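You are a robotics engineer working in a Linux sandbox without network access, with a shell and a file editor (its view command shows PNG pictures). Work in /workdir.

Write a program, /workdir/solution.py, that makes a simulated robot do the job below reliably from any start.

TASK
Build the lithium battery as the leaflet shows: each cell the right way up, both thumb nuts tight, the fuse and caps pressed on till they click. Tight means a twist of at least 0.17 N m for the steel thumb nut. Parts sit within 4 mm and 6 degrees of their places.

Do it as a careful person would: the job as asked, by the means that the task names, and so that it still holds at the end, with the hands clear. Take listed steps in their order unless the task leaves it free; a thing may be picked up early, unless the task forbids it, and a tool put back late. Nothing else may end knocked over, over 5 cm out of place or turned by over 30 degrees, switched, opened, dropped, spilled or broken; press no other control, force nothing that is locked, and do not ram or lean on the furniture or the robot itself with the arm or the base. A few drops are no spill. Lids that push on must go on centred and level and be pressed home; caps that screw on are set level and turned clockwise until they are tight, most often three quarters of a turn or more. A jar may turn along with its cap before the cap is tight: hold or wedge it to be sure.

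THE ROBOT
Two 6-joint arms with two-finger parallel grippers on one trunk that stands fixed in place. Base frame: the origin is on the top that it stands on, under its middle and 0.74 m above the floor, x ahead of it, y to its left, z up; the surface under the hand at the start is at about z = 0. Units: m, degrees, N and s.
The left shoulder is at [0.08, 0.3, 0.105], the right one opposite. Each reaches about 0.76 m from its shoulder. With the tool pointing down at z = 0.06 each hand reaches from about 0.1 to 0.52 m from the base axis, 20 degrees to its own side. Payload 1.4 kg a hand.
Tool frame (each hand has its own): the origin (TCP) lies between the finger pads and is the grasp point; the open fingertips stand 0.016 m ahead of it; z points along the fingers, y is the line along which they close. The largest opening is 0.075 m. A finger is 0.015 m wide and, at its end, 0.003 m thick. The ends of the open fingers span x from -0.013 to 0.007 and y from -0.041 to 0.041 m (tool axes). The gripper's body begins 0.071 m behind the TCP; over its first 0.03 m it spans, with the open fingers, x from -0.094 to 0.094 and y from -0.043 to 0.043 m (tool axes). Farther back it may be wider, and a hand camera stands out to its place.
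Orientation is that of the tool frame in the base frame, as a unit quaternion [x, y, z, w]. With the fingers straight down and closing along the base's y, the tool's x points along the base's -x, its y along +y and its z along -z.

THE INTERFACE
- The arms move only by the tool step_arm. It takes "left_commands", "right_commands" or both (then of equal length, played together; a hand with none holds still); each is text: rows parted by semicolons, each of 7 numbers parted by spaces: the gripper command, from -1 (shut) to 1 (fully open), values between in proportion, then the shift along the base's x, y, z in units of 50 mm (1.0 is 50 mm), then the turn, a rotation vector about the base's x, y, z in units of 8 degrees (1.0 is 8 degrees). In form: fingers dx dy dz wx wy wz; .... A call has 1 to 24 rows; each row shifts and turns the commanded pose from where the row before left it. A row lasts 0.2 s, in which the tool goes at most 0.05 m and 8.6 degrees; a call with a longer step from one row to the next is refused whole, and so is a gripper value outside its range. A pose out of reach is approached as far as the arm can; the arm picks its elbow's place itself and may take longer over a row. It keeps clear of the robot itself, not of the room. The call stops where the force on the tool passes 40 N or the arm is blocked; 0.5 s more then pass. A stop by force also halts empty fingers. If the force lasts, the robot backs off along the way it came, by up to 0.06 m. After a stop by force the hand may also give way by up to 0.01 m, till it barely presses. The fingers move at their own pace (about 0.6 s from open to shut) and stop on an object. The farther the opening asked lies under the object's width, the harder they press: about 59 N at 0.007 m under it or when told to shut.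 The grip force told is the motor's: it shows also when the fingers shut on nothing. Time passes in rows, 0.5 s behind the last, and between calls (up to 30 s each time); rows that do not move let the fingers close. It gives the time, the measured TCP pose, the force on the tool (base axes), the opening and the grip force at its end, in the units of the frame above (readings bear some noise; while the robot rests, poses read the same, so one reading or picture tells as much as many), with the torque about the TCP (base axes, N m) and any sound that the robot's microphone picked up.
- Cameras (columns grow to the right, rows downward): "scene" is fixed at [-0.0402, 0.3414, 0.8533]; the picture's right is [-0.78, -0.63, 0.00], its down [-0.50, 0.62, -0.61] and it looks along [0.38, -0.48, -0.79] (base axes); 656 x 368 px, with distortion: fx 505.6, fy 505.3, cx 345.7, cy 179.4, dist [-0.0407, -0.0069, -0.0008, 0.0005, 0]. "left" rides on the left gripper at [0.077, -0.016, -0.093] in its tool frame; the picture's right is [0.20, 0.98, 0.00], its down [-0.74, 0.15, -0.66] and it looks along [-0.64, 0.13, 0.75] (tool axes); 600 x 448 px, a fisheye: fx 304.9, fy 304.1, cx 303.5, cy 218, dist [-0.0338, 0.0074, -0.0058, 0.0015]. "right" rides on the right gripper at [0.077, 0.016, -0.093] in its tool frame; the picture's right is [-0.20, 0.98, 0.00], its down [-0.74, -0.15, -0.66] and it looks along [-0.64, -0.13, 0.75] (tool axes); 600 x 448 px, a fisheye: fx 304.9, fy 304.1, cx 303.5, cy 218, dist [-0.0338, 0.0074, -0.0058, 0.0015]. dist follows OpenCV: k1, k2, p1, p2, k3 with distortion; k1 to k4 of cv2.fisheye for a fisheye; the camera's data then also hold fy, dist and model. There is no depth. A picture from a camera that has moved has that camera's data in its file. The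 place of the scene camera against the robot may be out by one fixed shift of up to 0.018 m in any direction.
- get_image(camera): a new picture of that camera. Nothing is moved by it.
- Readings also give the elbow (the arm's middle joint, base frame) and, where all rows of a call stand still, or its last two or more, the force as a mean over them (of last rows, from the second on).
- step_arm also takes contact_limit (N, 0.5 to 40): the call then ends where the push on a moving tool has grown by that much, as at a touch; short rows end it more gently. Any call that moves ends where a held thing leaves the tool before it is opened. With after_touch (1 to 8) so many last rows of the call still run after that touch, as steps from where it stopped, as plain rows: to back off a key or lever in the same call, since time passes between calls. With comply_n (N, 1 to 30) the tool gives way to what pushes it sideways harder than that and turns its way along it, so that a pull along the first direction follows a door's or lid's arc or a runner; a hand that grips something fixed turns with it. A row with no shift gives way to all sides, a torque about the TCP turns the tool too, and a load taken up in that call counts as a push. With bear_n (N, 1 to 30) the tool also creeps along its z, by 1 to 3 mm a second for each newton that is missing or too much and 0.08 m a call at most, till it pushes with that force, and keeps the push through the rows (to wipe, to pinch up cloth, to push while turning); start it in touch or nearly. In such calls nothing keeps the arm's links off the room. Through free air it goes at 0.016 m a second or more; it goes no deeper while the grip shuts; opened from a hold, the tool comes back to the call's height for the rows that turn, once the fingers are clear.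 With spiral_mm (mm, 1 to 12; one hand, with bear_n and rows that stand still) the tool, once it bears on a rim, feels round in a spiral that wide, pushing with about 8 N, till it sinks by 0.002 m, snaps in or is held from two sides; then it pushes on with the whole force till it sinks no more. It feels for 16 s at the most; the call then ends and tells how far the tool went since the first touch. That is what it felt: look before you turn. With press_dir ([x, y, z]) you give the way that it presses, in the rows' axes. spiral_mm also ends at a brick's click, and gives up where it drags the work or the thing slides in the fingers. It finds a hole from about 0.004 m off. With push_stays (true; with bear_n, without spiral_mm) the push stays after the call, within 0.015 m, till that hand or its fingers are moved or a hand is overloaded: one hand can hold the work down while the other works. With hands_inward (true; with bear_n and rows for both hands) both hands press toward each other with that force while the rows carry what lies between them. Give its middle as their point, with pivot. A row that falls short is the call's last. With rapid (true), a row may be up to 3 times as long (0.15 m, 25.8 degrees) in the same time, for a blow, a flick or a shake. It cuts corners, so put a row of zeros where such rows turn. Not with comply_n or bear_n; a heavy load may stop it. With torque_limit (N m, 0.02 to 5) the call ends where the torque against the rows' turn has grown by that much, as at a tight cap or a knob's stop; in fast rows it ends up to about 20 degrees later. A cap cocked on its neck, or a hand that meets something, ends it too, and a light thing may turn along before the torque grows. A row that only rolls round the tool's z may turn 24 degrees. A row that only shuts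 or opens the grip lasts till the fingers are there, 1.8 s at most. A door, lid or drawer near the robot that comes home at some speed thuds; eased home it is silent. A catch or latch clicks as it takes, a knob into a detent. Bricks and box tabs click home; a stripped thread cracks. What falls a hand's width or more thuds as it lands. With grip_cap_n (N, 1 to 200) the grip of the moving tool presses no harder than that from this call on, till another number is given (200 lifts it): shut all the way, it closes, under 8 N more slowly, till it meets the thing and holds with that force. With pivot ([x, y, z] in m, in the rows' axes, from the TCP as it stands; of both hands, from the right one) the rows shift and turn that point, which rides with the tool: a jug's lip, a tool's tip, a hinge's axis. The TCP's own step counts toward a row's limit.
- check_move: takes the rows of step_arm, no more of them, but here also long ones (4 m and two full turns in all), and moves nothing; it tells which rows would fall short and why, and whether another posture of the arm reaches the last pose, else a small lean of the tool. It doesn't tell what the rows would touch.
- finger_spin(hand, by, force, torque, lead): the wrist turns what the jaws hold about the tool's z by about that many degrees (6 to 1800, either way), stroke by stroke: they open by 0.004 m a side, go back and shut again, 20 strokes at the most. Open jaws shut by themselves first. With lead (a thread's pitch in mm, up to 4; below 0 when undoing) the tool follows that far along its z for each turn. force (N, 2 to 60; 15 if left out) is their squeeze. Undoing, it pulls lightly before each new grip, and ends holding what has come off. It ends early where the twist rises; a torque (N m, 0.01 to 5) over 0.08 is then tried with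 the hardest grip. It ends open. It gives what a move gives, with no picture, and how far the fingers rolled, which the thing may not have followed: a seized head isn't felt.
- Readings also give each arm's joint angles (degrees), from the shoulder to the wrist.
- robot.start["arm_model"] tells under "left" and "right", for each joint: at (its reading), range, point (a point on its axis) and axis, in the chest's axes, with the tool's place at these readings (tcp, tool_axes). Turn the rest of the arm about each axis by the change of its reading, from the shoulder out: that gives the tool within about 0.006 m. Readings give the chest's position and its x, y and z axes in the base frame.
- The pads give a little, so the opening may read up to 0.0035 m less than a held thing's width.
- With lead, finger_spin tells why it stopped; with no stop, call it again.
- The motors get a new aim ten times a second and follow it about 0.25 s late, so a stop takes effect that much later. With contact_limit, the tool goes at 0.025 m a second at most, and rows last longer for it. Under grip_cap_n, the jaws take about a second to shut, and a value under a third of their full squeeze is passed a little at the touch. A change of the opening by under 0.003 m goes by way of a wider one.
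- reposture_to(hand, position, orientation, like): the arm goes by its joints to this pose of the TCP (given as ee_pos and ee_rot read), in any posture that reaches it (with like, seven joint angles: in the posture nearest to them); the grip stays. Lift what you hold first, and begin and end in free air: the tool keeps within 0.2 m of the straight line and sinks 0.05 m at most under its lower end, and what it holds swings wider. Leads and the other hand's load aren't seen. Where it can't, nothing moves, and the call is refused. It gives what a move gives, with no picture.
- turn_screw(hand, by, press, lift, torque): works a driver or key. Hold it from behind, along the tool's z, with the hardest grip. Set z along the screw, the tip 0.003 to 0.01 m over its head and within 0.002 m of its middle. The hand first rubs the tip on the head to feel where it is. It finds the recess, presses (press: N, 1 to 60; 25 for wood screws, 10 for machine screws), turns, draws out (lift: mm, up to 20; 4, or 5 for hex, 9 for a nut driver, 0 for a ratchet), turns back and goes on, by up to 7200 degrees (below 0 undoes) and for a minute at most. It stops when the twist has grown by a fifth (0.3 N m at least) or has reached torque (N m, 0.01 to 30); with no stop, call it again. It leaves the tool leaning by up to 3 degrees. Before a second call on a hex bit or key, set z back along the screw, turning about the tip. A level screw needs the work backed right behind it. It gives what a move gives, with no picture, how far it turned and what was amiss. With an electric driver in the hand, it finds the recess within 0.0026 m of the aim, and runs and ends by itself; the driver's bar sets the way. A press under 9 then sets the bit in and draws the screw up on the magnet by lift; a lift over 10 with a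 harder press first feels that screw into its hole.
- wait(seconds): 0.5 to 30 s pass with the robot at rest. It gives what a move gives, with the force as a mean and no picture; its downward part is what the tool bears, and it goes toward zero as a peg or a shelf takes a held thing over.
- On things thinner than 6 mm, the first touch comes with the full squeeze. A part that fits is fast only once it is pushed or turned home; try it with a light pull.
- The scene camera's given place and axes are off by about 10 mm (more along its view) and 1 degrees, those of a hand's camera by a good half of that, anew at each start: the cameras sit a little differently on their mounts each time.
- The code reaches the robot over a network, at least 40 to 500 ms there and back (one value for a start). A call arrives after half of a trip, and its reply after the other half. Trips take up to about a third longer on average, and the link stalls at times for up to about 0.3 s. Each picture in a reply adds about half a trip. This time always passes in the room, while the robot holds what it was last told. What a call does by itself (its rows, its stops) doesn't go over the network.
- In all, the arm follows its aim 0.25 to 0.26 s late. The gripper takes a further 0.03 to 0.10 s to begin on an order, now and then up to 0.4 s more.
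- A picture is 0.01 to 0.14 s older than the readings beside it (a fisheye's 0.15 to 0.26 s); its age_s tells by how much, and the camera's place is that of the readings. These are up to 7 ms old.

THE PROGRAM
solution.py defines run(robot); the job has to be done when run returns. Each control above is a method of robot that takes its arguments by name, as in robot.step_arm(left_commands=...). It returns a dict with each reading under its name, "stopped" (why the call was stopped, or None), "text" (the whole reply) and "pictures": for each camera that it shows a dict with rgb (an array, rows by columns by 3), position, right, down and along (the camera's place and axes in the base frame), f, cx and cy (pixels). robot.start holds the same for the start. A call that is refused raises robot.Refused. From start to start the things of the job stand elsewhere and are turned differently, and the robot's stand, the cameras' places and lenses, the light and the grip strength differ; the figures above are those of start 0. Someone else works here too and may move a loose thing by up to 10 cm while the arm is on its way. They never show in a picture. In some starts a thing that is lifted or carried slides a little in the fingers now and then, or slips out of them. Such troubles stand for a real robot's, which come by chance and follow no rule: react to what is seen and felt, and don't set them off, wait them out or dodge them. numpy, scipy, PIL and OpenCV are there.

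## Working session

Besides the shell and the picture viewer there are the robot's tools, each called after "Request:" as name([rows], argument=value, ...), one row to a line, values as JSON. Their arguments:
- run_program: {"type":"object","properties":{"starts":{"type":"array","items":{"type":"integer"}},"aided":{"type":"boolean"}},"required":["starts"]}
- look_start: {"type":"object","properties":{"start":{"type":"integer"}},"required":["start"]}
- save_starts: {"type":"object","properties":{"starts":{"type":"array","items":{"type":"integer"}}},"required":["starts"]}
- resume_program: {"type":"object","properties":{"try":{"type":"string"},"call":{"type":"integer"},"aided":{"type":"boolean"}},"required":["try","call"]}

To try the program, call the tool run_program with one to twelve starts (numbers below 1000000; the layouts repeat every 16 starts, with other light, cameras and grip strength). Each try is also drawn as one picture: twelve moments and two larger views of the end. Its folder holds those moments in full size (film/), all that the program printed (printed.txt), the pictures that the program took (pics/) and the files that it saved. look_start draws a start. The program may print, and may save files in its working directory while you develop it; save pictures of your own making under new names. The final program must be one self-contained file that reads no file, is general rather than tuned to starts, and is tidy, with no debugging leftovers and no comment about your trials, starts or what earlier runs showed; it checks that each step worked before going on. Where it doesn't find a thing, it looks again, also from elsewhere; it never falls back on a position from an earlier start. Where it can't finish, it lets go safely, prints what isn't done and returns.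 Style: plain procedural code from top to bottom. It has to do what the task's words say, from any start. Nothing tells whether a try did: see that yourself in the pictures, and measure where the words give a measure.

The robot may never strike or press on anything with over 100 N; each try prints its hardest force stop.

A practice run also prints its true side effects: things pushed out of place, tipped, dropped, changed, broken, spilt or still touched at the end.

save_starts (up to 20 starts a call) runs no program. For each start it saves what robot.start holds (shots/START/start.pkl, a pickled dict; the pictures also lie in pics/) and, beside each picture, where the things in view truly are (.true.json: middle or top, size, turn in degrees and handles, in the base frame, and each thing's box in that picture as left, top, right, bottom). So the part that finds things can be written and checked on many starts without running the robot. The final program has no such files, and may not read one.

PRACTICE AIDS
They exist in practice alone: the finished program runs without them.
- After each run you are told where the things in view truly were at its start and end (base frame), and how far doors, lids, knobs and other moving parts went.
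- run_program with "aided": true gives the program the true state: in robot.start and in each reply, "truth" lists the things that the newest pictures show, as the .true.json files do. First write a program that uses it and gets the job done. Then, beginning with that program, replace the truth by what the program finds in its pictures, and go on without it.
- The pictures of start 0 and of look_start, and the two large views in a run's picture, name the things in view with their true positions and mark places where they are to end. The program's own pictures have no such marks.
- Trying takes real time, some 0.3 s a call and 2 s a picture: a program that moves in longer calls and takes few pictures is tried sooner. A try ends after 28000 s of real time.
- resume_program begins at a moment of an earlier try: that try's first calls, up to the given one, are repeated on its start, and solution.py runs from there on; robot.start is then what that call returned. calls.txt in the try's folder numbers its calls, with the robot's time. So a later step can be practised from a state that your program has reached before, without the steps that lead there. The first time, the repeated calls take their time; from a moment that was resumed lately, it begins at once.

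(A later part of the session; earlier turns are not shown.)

View /workdir/v/a.png

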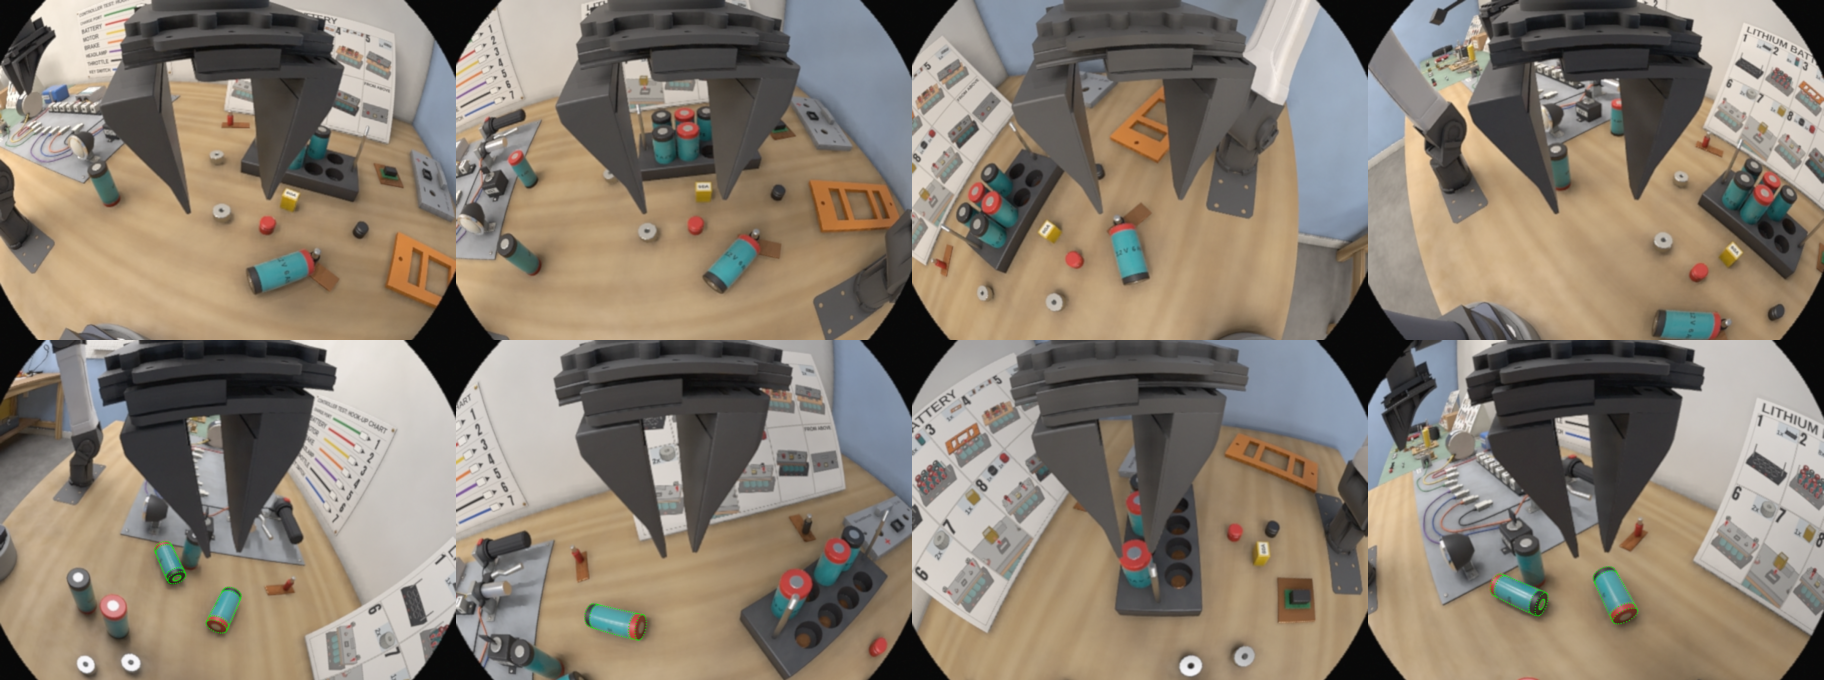

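```bash
cd /workdir; wc -l src/*.py; cat src/1_geometry.py src/2_shapes.py
```

```text
  127 src/1_geometry.py
  209 src/2_shapes.py
  218 src/3_vision.py
   64 src/4_calib.py
  123 src/5_find.py
  139 src/6_motion.py
  205 src/7_plan.py
   86 src/8_survey.py
  179 src/90_track.py
  251 src/91_handle.py
  120 src/92_nuts.py
  143 src/93_task.py
 1864 total
"""Builds the lithium battery of the leaflet.

Every part is found by fitting its shape to the edges in a hand camera's picture. The same fit
tells how a part sits in the fingers and where its seat is, so that each part is steered in by
sight and then checked. Lengths are in mm and angles in radians; a pose is a 4 x 4 matrix.
"""
import itertools

import cv2
import numpy as np
from numpy.linalg import inv, norm
from scipy.optimize import least_squares
from scipy.spatial import ConvexHull
from scipy.spatial.transform import Rotation

DEG = np.pi / 180


# ---------------------------------------------------------------- poses

def twist(values):
    """The pose with the shift values[:3] and the rotation vector values[3:]."""
    pose = np.eye(4)
    pose[:3, :3] = cv2.Rodrigues(np.array(values[3:], float))[0]
    pose[:3, 3] = values[:3]
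    return pose


def untwist(pose):
    axis = (pose - pose.T)[[2, 0, 1], [1, 2, 0]]
    return np.concatenate([pose[:3, 3], axis * np.arctan2(norm(axis), pose.trace() - 2) / (norm(axis) + 1e-15)])


def at(x=0.0, y=0.0, z=0.0, yaw=0.0):
    return twist([x, y, z, 0, 0, yaw])


def turn(x=0.0, y=0.0, z=0.0):
    return twist([0, 0, 0, x, y, z])


def carry(pose, points):
    return np.asarray(points, float) @ pose[:3, :3].T + pose[:3, 3]


def yaw_of(pose):
    return np.arctan2(pose[1, 0], pose[0, 0])


def upright(pose):
    return pose[2, 2] > 0.7


def level(pose):
    """The pose without its slight lean; that of a part that has fallen over stays as it is."""
    return at(*pose[:3, 3], yaw_of(pose)) if upright(pose) else pose


def apart(first, second):
    """The level distance between two poses."""
    return norm(first[:2, 3] - second[:2, 3])


# ---------------------------------------------------------------- arms

SIDE = {'left': 1, 'right': -1}
UPPER_ARM, FOREARM, WRIST, HAND, CRANK, FOREARM_BEND = 264.0, 252.2, 74.0, 166.3, 44.0, 13.76 * DEG
LOWEST = np.array([-148, -88, 20, -88, -88, -118]) * DEG
HIGHEST = np.array([148, 118, 175, 88, 88, 118]) * DEG
DOWN = turn(y=np.pi)
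OPEN = 75.0
GIVEN_MOUNT = {'right': twist([77.5, 16.1, -93.5, -29.51 * DEG, -36.21 * DEG, 96.79 * DEG])}
GIVEN_MOUNT['left'] = np.diag([1, -1, 1, 1]) @ GIVEN_MOUNT['right'] @ np.diag([-1, 1, 1, 1])

# For each arm: its calibration, its last command and reading, and what it holds.
ARMS = {}


def foot(arm):
    return np.array([60.0, 300.0 * SIDE[arm], 105.0])


def forward(arm, joints):
    """The tool's pose at six joint angles."""
    pose = at(*foot(arm), joints[0]) @ twist([20, 0, 0, 0, joints[1], 0])
    pose = pose @ twist([0, 0, UPPER_ARM, 0, joints[2] - FOREARM_BEND, 0])
    pose = pose @ twist([0, 0, FOREARM, 0, joints[3] + FOREARM_BEND, 0])
    return pose @ twist([0, 0, WRIST, joints[4], 0, 0]) @ turn(z=joints[5]) @ at(CRANK, 0, HAND)


def inverse(arm, pose):
    """The joint angles for a tool pose; out of reach, those of the stretched arm."""
    wrist = carry(pose, [-CRANK, 0, -HAND]) - foot(arm)
    swing = np.arctan2(wrist[1], wrist[0])
    axes = turn(z=-swing)[:3, :3] @ pose[:3, :3]
    pitch = np.arctan2(axes[0, 2], axes[2, 2]) % (2 * np.pi)
    out = np.hypot(wrist[0], wrist[1]) - 20 - WRIST * np.sin(pitch)
    up = wrist[2] - WRIST * np.cos(pitch)
    elbow = np.arccos(np.clip((out ** 2 + up ** 2 - UPPER_ARM ** 2 - FOREARM ** 2) / (2 * UPPER_ARM * FOREARM), -1, 1))
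    shoulder = np.arctan2(out, up) - np.arctan2(FOREARM * np.sin(elbow), UPPER_ARM + FOREARM * np.cos(elbow))
    elbow += FOREARM_BEND
    return np.array([swing, shoulder, elbow, pitch - shoulder - elbow,
                     -np.arcsin(np.clip(axes[1, 2], -1, 1)), np.arctan2(axes[1, 0], axes[1, 1])])


def joint_errors(errors, joints):
    """True minus read joint angles: a fixed offset each, and the sag under the arm's weight."""
    wrist = 0.14 * np.sin(joints[1:4].sum())
    elbow = wrist + 0.48 * np.sin(joints[1] + joints[2] - FOREARM_BEND)
    shoulder = elbow + 0.79 * np.sin(joints[1])
    return errors[:6] + [0, errors[6] * shoulder, errors[7] * elbow, 0, 0, 0]


def tool_at(arm, joints):
    """Where the tool truly is when the joints read so."""
    return forward(arm, joints + joint_errors(ARMS[arm]['errors'], joints))


def joints_for(arm, pose):
    """What the joints read when the tool truly has this pose."""
    joints = inverse(arm, pose)
    return joints - joint_errors(ARMS[arm]['errors'], joints)


def leeway(joints):
    return min((joints - LOWEST).min(), (HIGHEST - joints).min())


# ---------------------------------------------------------------- shapes
# A part is a list of upright prisms (round?, x, y, width, depth, bottom, top, colour); a prism
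# without colour is a hole. X runs from the battery's plus end to its minus end and Y from its
# marked side to its back.

def block(x, y, width, depth, bottom, top, colour=None):
    return False, x, y, width, depth, bottom, top, colour


def disc(x, y, radius, bottom, top, colour=None):
    return True, x, y, 2 * radius, 2 * radius, bottom, top, colour


def cell(upper, lower):
    return [disc(0, 0, 16, 61.7, 69.5, upper), disc(0, 0, 16, 8.6, 61.7, 'teal'), disc(0, 0, 16, 0.5, 8.6, lower),
            disc(0, 0, 7, 69.5, 70, 'steel')]


def terminal(colour):
    return [block(0, 0, 22, 62, 0, 2.4, 'orange'), disc(0, -12, 6.95, 2.4, 24.8, colour), disc(0, -12, 3.85, 24.8, 37.6, 'steel')]


def cap(colour):
    return [disc(0, 0, 10.35, 0.4, 16.1, colour), disc(0, 0, 8.65, 16.1, 17.9, colour)]


COLOURS = ('unseen', 'black', 'bench', 'grey', 'teal', 'green', 'red', 'orange', 'yellow', 'steel')
COLUMNS, ROWS, RODS = (-54, -18, 18, 54), (-22, 22), (-86, 86)
SHAPES = {
    'holder': [block(0, 0, 194.1, 94.7, 0, 26, 'black')] + [disc(x, 0, 3, 26, 113, 'steel') for x in RODS]
              + [disc(x, y, 16.55, 6, 26) for x in COLUMNS for y in ROWS],
    'plus cell': cell('red', 'black'),
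    'minus cell': cell('black', 'red'),
    'frame': [block(0, 0, 195.3, 95.5, 0, 9, 'orange'), block(0, 0, 60, 64, 0, 9), block(-54, 0, 24, 64, 0, 9),
              block(54, 0, 24, 64, 0, 9)] + [disc(x, 0, 4, 0, 9) for x in RODS],
    'red link': terminal('red'),
    'black link': terminal('black'),
    'wide link': [block(0, 0, 58, 62, 0, 2.4, 'orange'), block(0, 0, 40, 26, 2.4, 4, 'green'),
                  block(0, 0, 27.5, 15.5, 4, 16.6, 'black')],
    'cover': [block(0, 0, 195.5, 95.6, 0, 14.7, 'grey'), block(0, 23.7, 51.3, 11.8, 14.7, 30.4, 'grey'),
              block(0, -20, 27.7, 22.6, 14.7, 22.6, 'black'), block(0, -20, 23.2, 18.2, 14.7, 22.6)]
             + [disc(x, -12, 9.45, 0, 14.7) for x in (-54, 54)] + [disc(x, 0, 3.95, 0, 14.7) for x in RODS],
    'nut': [disc(0, 0, 11.7, 5.3, 17, 'steel'), disc(0, 0, 3.75, 0, 17)],
    'fuse': [block(0, 0, 21.5, 16.5, 1.5, 27, 'yellow'), block(0, 0, 18.4, 12.2, 27, 27.1, 'grey')],
    'red cap': cap('red'),
    'black cap': cap('black'),
    # Rough outlines, to look for the one and to keep clear of the other.
    'lying cell': [block(0, 0, 53, 32, 12, 20, 'teal')],
    'battery': [block(0, 0, 196, 96, 0, 100, 'grey'), block(0, 0, 196, 60, 100, 118, 'grey')],
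}
CELLS = ('plus cell', 'minus cell')
# A fallen cell's pose against the spot under its middle.
LYING = at(-35, 0, 16) @ turn(y=np.pi / 2)
# The turn about its upright axis after which a part looks the same; 0 for a round part.
PERIOD = dict.fromkeys(SHAPES, 0.0)
PERIOD.update(dict.fromkeys(['holder', 'frame', 'wide link', 'fuse', 'lying cell'], np.pi))
PERIOD.update(dict.fromkeys(['red link', 'black link', 'cover'], 2 * np.pi))
# A finger's sections along the tool's z: (z, least x, greatest x, thickness).
FINGER = ((16, -6.5, 7.3, 2.6), (-13, -26.6, 8.5, 6.8), (-48, -50.5, 9.5, 20.3), (-71, -66, 10, 26))
PALM, CAMERA, WRIST_BODY = block(-42, 0, 104, 112, -110, -58), block(45, 0, 118, 72, -128, -86), block(-44, 0, 70, 70, -230, -110)


def line(start, end, step=3.5):
    """Samples along an edge: rows of a point and the edge's direction."""
    start, span = np.array(start, float), np.subtract(end, start)
    count = max(2, round(norm(span) / step))
    shares = 0.03 + 0.94 * (np.arange(count) + 0.5) / count
    return np.hstack([start + shares[:, None] * span, np.tile(span / norm(span), (count, 1))])


def corners(prism, z):
    is_round, x, y, width, depth = prism[:5]
    if is_round:
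        angles = np.arange(16) * np.pi / 8
        return np.c_[x + width / 2 * np.cos(angles), y + width / 2 * np.sin(angles), np.full(16, z)]
    return np.array([[x + i * width / 2, y + j * depth / 2, z] for i, j in ((-1, -1), (1, -1), (1, 1), (-1, 1))])


def outline(prism, z):
    is_round, x, y, width, depth = prism[:5]
    if is_round:
        angles = np.linspace(0, 2 * np.pi, int(12 + width / 2), endpoint=False)
        cos, sin = np.cos(angles), np.sin(angles)
        return np.c_[x + width / 2 * cos, y + width / 2 * sin, z + 0 * cos, -sin, cos, 0 * cos]
    points = corners(prism, z)
    return np.vstack([line(points[i - 1], points[i], 1.8 + width / 80) for i in range(4)])


def level_edges(shape):
    """The outlines of the tops and, where the colour changes there, of the bottoms; the thin rods show neither."""
    edges = []
    for prism in (prism for prism in shape if prism[3] > 6):
        edges.append(outline(prism, prism[6]))
        if prism[7] and not any(other[6:] == (prism[5], prism[7]) for other in shape):
            edges.append(outline(prism, prism[5]))
    return np.vstack(edges)


def upright_edges(shape, eye):
    """The corners of the blocks and the contours of the discs, as seen from the eye."""
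    edges = []
    for prism in shape:
        is_round, x, y, width, _, bottom, top, colour = prism
        if not colour or top - bottom < 5:
            continue
        feet = corners(prism, 0)
        if is_round:
            aside = np.arccos(min(1.0, width / 2 / np.hypot(eye[0] - x, eye[1] - y)))
            angles = np.arctan2(eye[1] - y, eye[0] - x) + np.array([-aside, aside])
            feet = np.c_[x + width / 2 * np.cos(angles), y + width / 2 * np.sin(angles), [0, 0]]
        edges += [line(point + [0, 0, bottom + 1], point + [0, 0, top - 1]) for point in feet]
    return np.vstack(edges)


def finger_edges():
    edges = []
    for side, (near, far) in itertools.product((-1, 1), zip(FINGER[:2], FINGER[1:3])):
        edges.append(line(*[(high, side * (OPEN / 2 + thick), z) for z, _, high, thick in (near, far)], 2.5))
        edges.append(line(*[(low, side * OPEN / 2, z) for z, low, _, _ in (near, far)], 2.5))
        if near is FINGER[0]:
            edges.append(line((near[1], side * OPEN / 2, near[0]), (near[2], side * OPEN / 2, near[0]), 1.5))
    return np.vstack(edges)


def level_grid(xs, ys, z):
    return np.stack(np.broadcast_arrays(xs[:, None], ys[None, :], z), axis=-1)


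def gap(prism, points):
    """How far the points lie outside the prism's outline, seen from above."""
    offsets = np.abs(points[..., :2] - prism[1:3])
    if prism[0]:
        return norm(offsets, axis=-1) - prism[3] / 2
    return (offsets - np.divide(prism[3:5], 2)).max(axis=-1)


def on_top(shape, prism, points):
    """Which points lie on the bare top of one of a shape's prisms."""
    return np.all([gap(prism, points) < -0.5]
                  + [gap(other, points) > 0.5 for other in shape if other is not prism and other[5] <= prism[6] <= other[6]
                     and (not other[7] or other[6] > prism[6])], axis=0)


def skin(shape):
    """Points on a shape's tops and sides, the same drawn in a little from the contours, and their colours."""
    points, inner, colours = [], [], []
    for prism in (prism for prism in shape if prism[7]):
        _, x, y, width, depth, bottom, top, colour = prism
        step = 2 + width / 100
        grid = level_grid(x + np.arange(1 - width / 2, width / 2, step), y + np.arange(1 - depth / 2, depth / 2, step), top)
        sides = [outline(prism, z)[:, :3] for z in np.linspace(bottom + 1, top - 1, int((top - bottom) / 3.5) + 1)]
        points.append(np.vstack([grid[on_top(shape, prism, grid)]] + sides * (top - bottom > 3)))
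        inner.append(points[-1] - (points[-1] - [x, y, 0]) * [3 / width, 3 / depth, 0])
        colours += [COLOURS.index(colour)] * len(points[-1])
    return np.vstack(points), np.vstack(inner), np.array(colours)


def faces(points):
    """The planes (normal, offset) that bound the points' convex hull."""
    return np.unique(ConvexHull(points).equations.round(5), axis=0)


def prism_faces(prism):
    return faces(np.vstack([corners(prism, prism[5]), corners(prism, prism[6])]))


def finger_faces(side, near, far):
    return faces([(x, side * y, z) for z, low, high, thick in (near, far) for x in (low, high) for y in (0, thick)])


EDGES = {kind: level_edges(shape) for kind, shape in SHAPES.items()}
EDGES['plus cell'] = EDGES['minus cell'] = np.vstack([outline(disc(0, 0, radius, z, z), z) for radius, z in (
    (15.8, 0.8), (16, 8.6), (16, 61.7), (15.5, 69.8), (6.85, 70))])
SKINS = {kind: skin(shape) for kind, shape in SHAPES.items()}
SOLIDS = {kind: [prism_faces(prism) for prism in shape if prism[7]] for kind, shape in SHAPES.items()}
SOLIDS['plus cell'] = SOLIDS['minus cell'] = [prism_faces(disc(0, 0, 16, 0.5, 69.8))]
SOLIDS['frame'] = ([prism_faces(block(0, y, 195.3, 15.8, 0, 9)) for y in (-39.9, 39.9)]
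                   + [prism_faces(block(side * x, 0, width, 70, 0, 9)) for side in (-1, 1) for x, width in ((36, 12), (81.8, 31.6))])
FINGER_SOLIDS = [(side, finger_faces(side, near, far)) for side in (-1, 1) for near, far in zip(FINGER, FINGER[1:])]
BODY_SOLIDS = [prism_faces(prism) for prism in (PALM, WRIST_BODY, CAMERA)]
FINGER_EDGES = finger_edges()


def solids_of(kind, pose):
    back = inv(pose)
    return [planes @ back for planes in SOLIDS[kind]]


def hand_solids(tool, opening):
    """The fingers, the palm, the wrist and, last, the camera."""
    back = inv(tool)
    fingers = [planes @ at(y=-side * opening / 2) for side, planes in FINGER_SOLIDS]
    return [planes @ back for planes in fingers + BODY_SOLIDS]


def entry(planes, eye, points, grown=0.0):
    """The share of the way from the eye to each point at which a solid is met; inf for a miss."""
    height = planes[:, :3] @ eye + planes[:, 3] - grown
    slope = (points - eye) @ planes[:, :3].T
    share = -height / np.where(np.abs(slope) < 1e-9, 1e-9, slope)
    enters = np.where(slope < -1e-9, share, 0).max(axis=1)
    leaves = np.where(slope < -1e-9, np.inf, share).min(axis=1)
    return np.where(enters < leaves, enters, np.inf)


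def hidden(solids, eye, points, grown):
    return np.any([entry(planes, eye, points, grown) < 1 for planes in solids] + [np.zeros(len(points))], axis=0)
```

```bash
cd /workdir; cat src/3_vision.py src/5_find.py
```

```text
# ---------------------------------------------------------------- pictures

# Hues as (log red / green, log blue / green) against the bench's wood, which evens out the light.
HUES = (('bench', 0, 0), ('bench', 0.08, -0.15), ('bench', -0.08, 0.12), ('grey', -0.42, 0.78), ('grey', -0.28, 0.48),
        ('teal', -1.3, 0.62), ('teal', -2.2, 0.72), ('green', -1.2, -0.05), ('green', -2.1, -0.3),
        ('red', 0.8, 0.6), ('red', 1.3, 0.15), ('red', 2.1, 0.3), ('orange', 0.32, -0.22), ('orange', 0.7, -0.8),
        ('orange', 0.95, -1.8), ('yellow', -0.05, -0.8), ('yellow', 0.1, -1.9))
HUE_STEPS = np.arange(-3, 3, 0.04)
HUE_CHART = np.array([COLOURS.index(hue[0]) for hue in HUES], np.uint8)[
    np.argmin([np.hypot(HUE_STEPS[:, None] - red, HUE_STEPS - blue) for _, red, blue in HUES], axis=0)]
# How well a seen colour fits an expected one: sheen makes black look grey, and steel mirrors the bench.
ALSO_SEEN_AS = {('black', 'grey'): 0.45, ('grey', 'black'): 0.3, ('steel', 'grey'): 1, ('steel', 'black'): 0.4,
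                ('steel', 'bench'): 0.45}
LIKENESS = np.array([[ALSO_SEEN_AS.get((wanted, seen), wanted == seen) for seen in COLOURS] for wanted in COLOURS], np.float32)
BENCH = (80, 560), (-640, 360)


def project(view, points):
    """The pixels at which points of the base frame are seen."""
    local = carry(inv(view['tool'] @ view['mount']), points)
    radius = np.hypot(local[..., 0], local[..., 1]) + 1e-9
    angle = np.arctan2(radius, local[..., 2])
    bent = angle * np.polyval([*view['dist'][::-1], 1], np.minimum(angle, 1.3) ** 2)
    return local[..., :2] * (bent / radius)[..., None] * view['focal'] + view['centre']


def eye_of(view):
    return (view['tool'] @ view['mount'])[:3, 3]


def in_picture(view, pixels):
    size = view['light'].shape[1::-1]
    return np.all((pixels > 4) & (pixels < np.subtract(size, 5)), axis=-1) & (norm(pixels - view['centre'], axis=-1) < 298)


def in_sight(view, points, grown=1.0):
    """Which points lie in the picture and not behind the hand."""
    hand = hand_solids(view['tool'], view['opening'])[:-2]
    return in_picture(view, project(view, points)) & ~hidden(hand, eye_of(view), points, grown)


def sample(image, pixels, mode=cv2.INTER_LINEAR):
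    return cv2.remap(image, np.atleast_2d(pixels[..., 0]).astype(np.float32),
                     np.atleast_2d(pixels[..., 1]).astype(np.float32), mode, borderMode=cv2.BORDER_REPLICATE)


def make_view(arm, picture, opening):
    given = np.eye(4)
    given[:3] = np.array([picture['right'], picture['down'], picture['along'], np.multiply(picture['position'], 1000)]).T
    joints = inverse(arm, given @ inv(GIVEN_MOUNT[arm]))
    light = cv2.GaussianBlur((picture['rgb'].astype(np.float32) / 255 + 0.01) ** 2.2, (0, 0), 0.6)
    return {'arm': arm, 'joints': joints, 'tool': tool_at(arm, joints), 'mount': ARMS[arm]['mount'],
            'opening': opening, 'light': light, 'dist': picture['dist'],
            'focal': np.array([picture['f'], picture['fy']]), 'centre': np.array([picture['cx'], picture['cy']])}


def colours_of(view):
    """The picture as numbers of COLOURS."""
    if 'colours' not in view:
        points = level_grid(np.arange(*BENCH[0], 6), np.arange(*BENCH[1], 6), 0).reshape(-1, 3)
        seen = np.log(sample(view['light'], project(view, points[in_sight(view, points, 5)]))[0])
        warm = seen[(np.abs(seen[:, 0] - seen[:, 1] - 0.46) < 0.35) & (np.abs(seen[:, 2] - seen[:, 1] + 0.77) < 0.3)]
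        if len(warm) > 100:
            ARMS[view['arm']]['wood'] = np.exp(np.median(warm, axis=0))
        logs = np.log(view['light'] / ARMS[view['arm']]['wood'] + [0.007, 0.01, 0.022])
        steps = np.clip((logs[..., ::2] - logs[..., 1:2] + 3) / 0.04, 0, len(HUE_STEPS) - 1).astype(int)
        colours = HUE_CHART[steps[..., 0], steps[..., 1]]
        dark = np.where(colours == COLOURS.index('grey'), logs[..., 1] < -0.9, logs.max(axis=2) < -2.3)
        colours[dark] = COLOURS.index('black')
        view['colours'] = colours * open_pixels(view)
    return view['colours']


def open_pixels(view):
    """Which pixels show the room rather than the hand or the lens's rim."""
    height, width = view['light'].shape[:2]
    pixels = level_grid(np.arange(1.5, width, 4), np.arange(1.5, height, 4), 0)[..., :2].reshape(-1, 2)
    flat = cv2.fisheye.undistortPoints(((pixels - view['centre']) / view['focal'])[:, None], np.eye(3), np.array(view['dist']))
    points = carry(view['tool'] @ view['mount'], 200 * np.c_[flat[:, 0], np.ones(len(flat))])
    coarse = in_sight(view, points, 1.5).reshape(width // 4, height // 4).T
    return coarse.repeat(4, axis=0).repeat(4, axis=1)


def colours_at(view, points):
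    return sample(colours_of(view), project(view, points), cv2.INTER_NEAREST)


# ---------------------------------------------------------------- fitting shapes to edges

def nearest_edges(view, pixels, normals, reach):
    """How far along its normal the likeliest edge lies from each pixel, and how clear it is (0 to 1)."""
    if not len(pixels):
        return np.zeros((2, 0))
    steps = np.arange(-reach - 1, reach + 1.01, 0.25)
    across = pixels[:, None] + steps[:, None] * normals[:, None]
    along = normals[:, None, ::-1] * [-1, 1]
    profile = sum(sample(view['light'], across + k * along, cv2.INTER_CUBIC) for k in (-1, 0, 1)) / 3
    slope = norm(profile[:, 4:] - profile[:, :-4], axis=2)
    contrast = slope * 0.4 / np.sqrt(np.maximum(profile[:, 2:-2].mean(axis=2), 0) + 0.01)
    peaks = (slope[:, 1:-1] >= slope[:, :-2]) & (slope[:, 1:-1] > slope[:, 2:])
    merit = peaks * np.minimum(contrast, 0.05 + 0.2 * contrast)[:, 1:-1] * np.exp(-(steps[3:-3] / reach) ** 2)
    rows, best = np.arange(len(pixels)), merit.argmax(axis=1) + 1
    before, peak, after = (slope[rows, best + k] for k in (-1, 0, 1))
    offsets = steps[best + 2] + 0.25 * np.clip(0.5 * (before - after) / (before - 2 * peak + after - 1e-9), -1, 1)
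    return offsets, np.clip(contrast[rows, best] / 0.03 - 0.25, 0, 1) * (merit.max(axis=1) > 0)


def visible_edges(view, kind, pose, others, riders=()):
    """The edges, in its own frame, that the camera sees of a shape and of the parts (kind, pose on it) that it bears."""
    if kind == 'fingers':
        return FINGER_EDGES
    eye, edges, solids = eye_of(view), [], []
    for piece, within in [(kind, np.eye(4)), *riders]:
        own = np.vstack([EDGES[piece], upright_edges(SHAPES[piece], carry(inv(pose @ within), eye))])
        edges.append(np.hstack([carry(within, own[:, :3]), own[:, 3:] @ within[:3, :3].T]))
        solids += solids_of(piece, within)
    edges = np.vstack(edges)
    edges = edges[~hidden(solids, carry(inv(pose), eye), edges[:, :3], -0.4)]
    points = carry(pose, edges[:, :3])
    return edges[in_sight(view, points) & ~hidden(others, eye, points, 0.8)]


def in_pixels(view, pose, edges):
    """Where the edges of a shape in this pose are seen, and their normals there."""
    pixels = project(view, carry(pose, edges[:, :3]))
    tangents = project(view, carry(pose, edges[:, :3] + 0.1 * edges[:, 3:])) - pixels
    return pixels, tangents[:, ::-1] * [1, -1] / (norm(tangents, axis=1)[:, None] + 1e-9)


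def found_edges(offsets, clear):
    return np.sqrt(clear) * np.exp(-(offsets / 0.8) ** 2)


def fit(view, kind, pose, spread, others=(), reaches=(7, 4, 2.5, 1.5), axes=None, riders=()):
    """Moves a shape onto the picture's edges, by about the spread (along and about its own or the given axes).

    Returns the pose, the share of its visible edges that the picture shows, and their number.
    """
    axes = pose if axes is None else axes
    change, stiffness, within = np.zeros(6), 1 / np.square(spread), inv(axes) @ pose
    for reach in reaches:
        now = axes @ twist(change) @ within
        edges = visible_edges(view, kind, now, others, riders)
        if len(edges) < 10:
            return pose, 0.0, 0
        pixels, normals = in_pixels(view, now, edges)
        offsets, clear = nearest_edges(view, pixels, normals, reach)
        nudged = np.array([carry(axes @ twist(change + 1e-4 * unit) @ within, edges[:, :3]) for unit in np.eye(6)])
        slopes = ((project(view, nudged) - pixels) * normals).sum(axis=2) / 1e-4
        step = np.zeros(6)
        for width in np.array([1.0, 0.5, 0.3, 0.2, 0.2]) * reach:
            weighted = slopes * clear / (1 + ((offsets - step @ slopes) / width) ** 2) ** 2 / 0.5 ** 2
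            step = np.linalg.solve(weighted @ slopes.T + np.diag(stiffness), weighted @ offsets - stiffness * change)
        change += step
    return axes @ twist(change) @ within, found_edges(offsets - step @ slopes, clear).mean(), len(edges)


def colour_match(view, kind, pose, others=()):
    """How well the picture has the part's colours where it should (0 to 1), and how much of the part it shows."""
    points, inner, colours = (values[::1 + len(values) // 500] for values in SKINS[kind])
    facing = ~hidden(SOLIDS[kind], carry(inv(pose), eye_of(view)), points, -0.4)
    points, colours = carry(pose, inner[facing]), colours[facing]
    seen = colours_at(view, points)[0]
    shown = (seen > 0) & ~hidden(others, eye_of(view), points, 0)
    if shown.sum() < 10:
        return 0.0, 0.0
    counts = np.bincount(colours[shown])
    matches = np.bincount(colours[shown], LIKENESS[colours, seen][shown]) / np.maximum(counts, 1)
    return np.exp(np.average(np.log(0.1 + 0.9 * matches), weights=np.sqrt(counts))), shown.mean()


# ---------------------------------------------------------------- finding parts

def evidence(views, prism, xs, ys, height):
    """Maps from -1 to 1: that a place lies on the prism's top, and that it lies beside the prism."""
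    likeness = LIKENESS[COLOURS.index(prism[7])]
    on, beside, count = np.zeros((3, len(xs), len(ys)), np.float32)
    for view in views:
        top, bottom = (colours_at(view, level_grid(xs, ys, height + z)) for z in (prism[6], prism[5]))
        weight = (top > 0) / (1 + np.hypot(xs[:, None] - eye_of(view)[0], ys - eye_of(view)[1]) / 150) ** 2
        on += weight * (2 * likeness[top] - 1)
        beside += weight * np.where((likeness[top] == 1) & (likeness[bottom] == 1), -1, 1)
        count += weight
    return on / (count + 0.01), beside / (count + 0.01)


def guesses(views, kind, area, count, height=0):
    """The likeliest poses of a part that stands at this height, by the colours of its tops."""
    shape = SHAPES[kind]
    size = np.hypot(*shape[0][3:5]) / 2 + 6
    step = 1.2 + size / 30
    edge = int(size / step)
    xs, ys = (np.arange(low - size, high + size, step) for low, high in area)
    offsets = step * np.arange(-edge, edge + 1)
    yaws = np.arange(0, PERIOD[kind] + 1e-6, 2.5 * step / size)
    scores, total = np.zeros((len(yaws), len(xs), len(ys)), np.float32), 0
    for prism in shape:
        if not prism[7] or prism[3] < size / 2 - 7 or not on_top(shape, prism, level_grid(offsets, offsets, 0)).any():
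            continue
        on, beside = evidence(views, prism, xs, ys, height)
        total += prism[3]
        for score, yaw in zip(scores, yaws):
            local = carry(turn(z=-yaw), level_grid(offsets, offsets, 0))
            top, outside = on_top(shape, prism, local), gap(prism, local)
            ring = (outside > 1) & (outside < 3 + 2 * step)
            for hole in (other for other in shape if not other[7] and other[5] == 0):
                ring |= (gap(hole, local) < -1) & (outside < 0)
            score += prism[3] * (cv2.filter2D(on, -1, top / max(top.sum(), 1)) + cv2.filter2D(beside, -1, ring / ring.sum()))
    best = scores.max(axis=0)[edge:-edge, edge:-edge] / total
    peaks = np.argwhere((best >= cv2.dilate(best, np.ones((7, 7)))) & (best > 0.7))
    return [at(xs[i], ys[j], height, yaws[scores[:, i, j].argmax()])
            for i, j in peaks[np.argsort(-best[tuple(peaks.T)])][:count] + edge]


def around(pose, radius):
    return [(centre - radius, centre + radius) for centre in pose[:2, 3]]


# ---------------------------------------------------------------- the parts on the bench

# Every part that has been found: its kind, its pose, and the seat it has been put into, if any.
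PARTS = []
NEEDED = {'holder': 1, 'cover': 1, 'frame': 1, 'plus cell': 4, 'minus cell': 4, 'wide link': 1, 'red link': 1,
          'black link': 1, 'fuse': 1, 'red cap': 1, 'nut': 2, 'black cap': 1}
STANDING = np.array([8, 8, 1, 0.4 * DEG, 0.4 * DEG, 8 * DEG])
SURE, VERY_SURE = 0.25, 0.4


def solids_but(*left_out):
    return [planes for part in PARTS if not any(part is other for other in left_out)
            for planes in solids_of(part['kind'], part['pose'])]


def overlaps(kind, pose, parts):
    for part in parts:
        points = carry(inv(part['pose']) @ pose, SKINS[kind][0])
        if ((gap(SHAPES[part['kind']][0], points) < -3) & (upright(part['pose']) | (np.abs(points[:, 2] - 35) < 32))).any():
            return True
    return False


def judge(views, kind, pose, others):
    """Fits a guess in the views that show it best. Returns the pose and how sure it is (0 to 1)."""
    worth = [colour_match(view, kind, pose, others)[1] ** 2 / norm(eye_of(view) - pose[:3, 3]) ** 2 for view in views]
    results = []
    for index in np.argsort(worth)[:-4:-1]:
        fitted, support, _ = fit(views[index], kind, pose, STANDING, others, (6, 4, 2.5, 1.5), at(*pose[:3, 3]))
        match, shown = colour_match(views[index], kind, fitted, others)
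        if shown > 0.35:
            results.append((fitted, support * match, worth[index]))
    if not results:
        return pose, 0.0
    return (max(results, key=lambda result: result[1] * result[2])[0],
            np.average([result[1] for result in results], weights=[result[2] for result in results]))


def candidates(views, kind, area, count, known, fallen=False):
    """Poses of parts of this kind other than the known ones, the surest first."""
    others = [planes for part in known for planes in solids_of(part['kind'], part['pose'])]
    found = []
    for guess in guesses(views, 'lying cell' if fallen else kind, area, count):
        turned = [guess, guess @ at(yaw=np.pi)]
        poses = [pose @ at(x) @ LYING for pose in turned for x in (0, -8, 8)] if fallen else turned[:1 + (PERIOD[kind] > np.pi)]
        if not overlaps(kind, poses[0], known):
            found.append(max((judge(views, kind, pose, others) for pose in poses), key=lambda result: result[1]))
    return sorted(found, key=lambda result: -result[1])


def missing(kind):
    return NEEDED[kind] - sum(part['kind'] == kind for part in PARTS)


def forget(part):
    PARTS[:] = [other for other in PARTS if other is not part]


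def find_parts(views, kinds, area, least=SURE, fallen=False):
    """Adds to PARTS the parts of these kinds that are still missing: those that stand, or cells that have fallen over."""
    found = [(sure, kind, pose) for kind in kinds if missing(kind)
             for pose, sure in candidates(views, kind, area, NEEDED[kind] + 6, PARTS, fallen)]
    for sure, kind, pose in sorted(found, key=lambda entry: -entry[0]):
        if sure > least and missing(kind) and not overlaps(kind, pose, PARTS):
            PARTS.append({'kind': kind, 'pose': pose, 'seat': None})


def part_of(kind):
    return next(part for part in PARTS if part['kind'] == kind)


def marks_shown(views, pose):
    """Above zero where the holder's red plus marks are seen as this pose expects them, below where they lack."""
    marks = carry(pose, [[[x + dx, -47.5, 13 + dz] for dx in (-3, 0, 3) for dz in (-3, 0, 3)] for x in COLUMNS[::2]])
    votes = 0
    for view in views:
        towards = eye_of(view) - marks.mean(axis=(0, 1))
        facing = -towards @ pose[:3, 1] / norm(towards)
        for mark, seen in zip(marks, colours_at(view, marks)):
            if facing > 0.3 and seen.all() and not hidden(solids_but(part_of('holder')), eye_of(view), mark, 2).any():
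                votes += facing * (1 if (seen == COLOURS.index('red')).sum() > 1 else -1)
    return votes


# ---------------------------------------------------------------- the room

# The wall on the right, the leaflet ahead and the wiring board on the left, as solids.
ROOM = {}
BARE_BENCH = list(BENCH)
LEAFLET_WIDTH, LEAFLET_LEAN, BOARD_HEIGHT = 424, 0.3, 95


def first_run(covered):
    """For each row, the index at which a long covered stretch begins; NaN where there is none."""
    runs = np.lib.stride_tricks.sliding_window_view(covered, 12, axis=1).all(axis=2)
    return np.where(runs.any(axis=1), runs.argmax(axis=1), np.nan)


def map_room(views):
    """Finds where the bare bench ends around the holder. Returns the area in which parts can lie."""
    x, y = part_of('holder')['pose'][:2, 3]
    xs, ys = np.arange(200, 700, 4), y + np.arange(-560, 561, 4)
    grid = level_grid(xs, ys, 0)
    seen = np.array([colours_at(view, grid) for view in views])
    covered = (seen > 0).any(axis=0) & ~(seen == COLOURS.index('bench')).any(axis=0)
    for part in PARTS:
        covered &= gap(SHAPES[part['kind']][0], carry(inv(part['pose']), grid)) > 3
    middle, near = len(ys) // 2, xs < 480
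    wall = y - 4 * np.nanpercentile(first_run(covered[near, middle::-1]), 60)
    board = y + 4 * np.nanmedian(np.append(first_run(covered[near, middle:]), 140))
    feet = 480 + 4 * first_run(covered[~near].T)
    usual = np.nanmedian(feet[np.abs(ys - y) < 150])
    on = (np.abs(feet - usual) < 20) & (ys > wall + 20) & (ys < board - 20)
    counts = np.convolve(on, np.ones(LEAFLET_WIDTH // 4), 'same')
    ends = ys[counts == counts.max()].mean() + np.array([-0.5, 0.5]) * (LEAFLET_WIDTH + 10)
    line_of_foot = np.polyfit(ys[on], feet[on], 1)
    ROOM['leaflet'] = faces([(np.polyval(line_of_foot, end) + dx, end, z) for end in ends
                             for dx, z in ((0, 0), (200, 0), (300 * LEAFLET_LEAN, 300))])
    ROOM['wall'] = np.array([[0, 1, 0, -wall]])
    ROOM['board'] = np.array([[0, -1, 0, board], [0, 0, 1, -BOARD_HEIGHT]])
    return (60, usual + 40), (wall, board)
```

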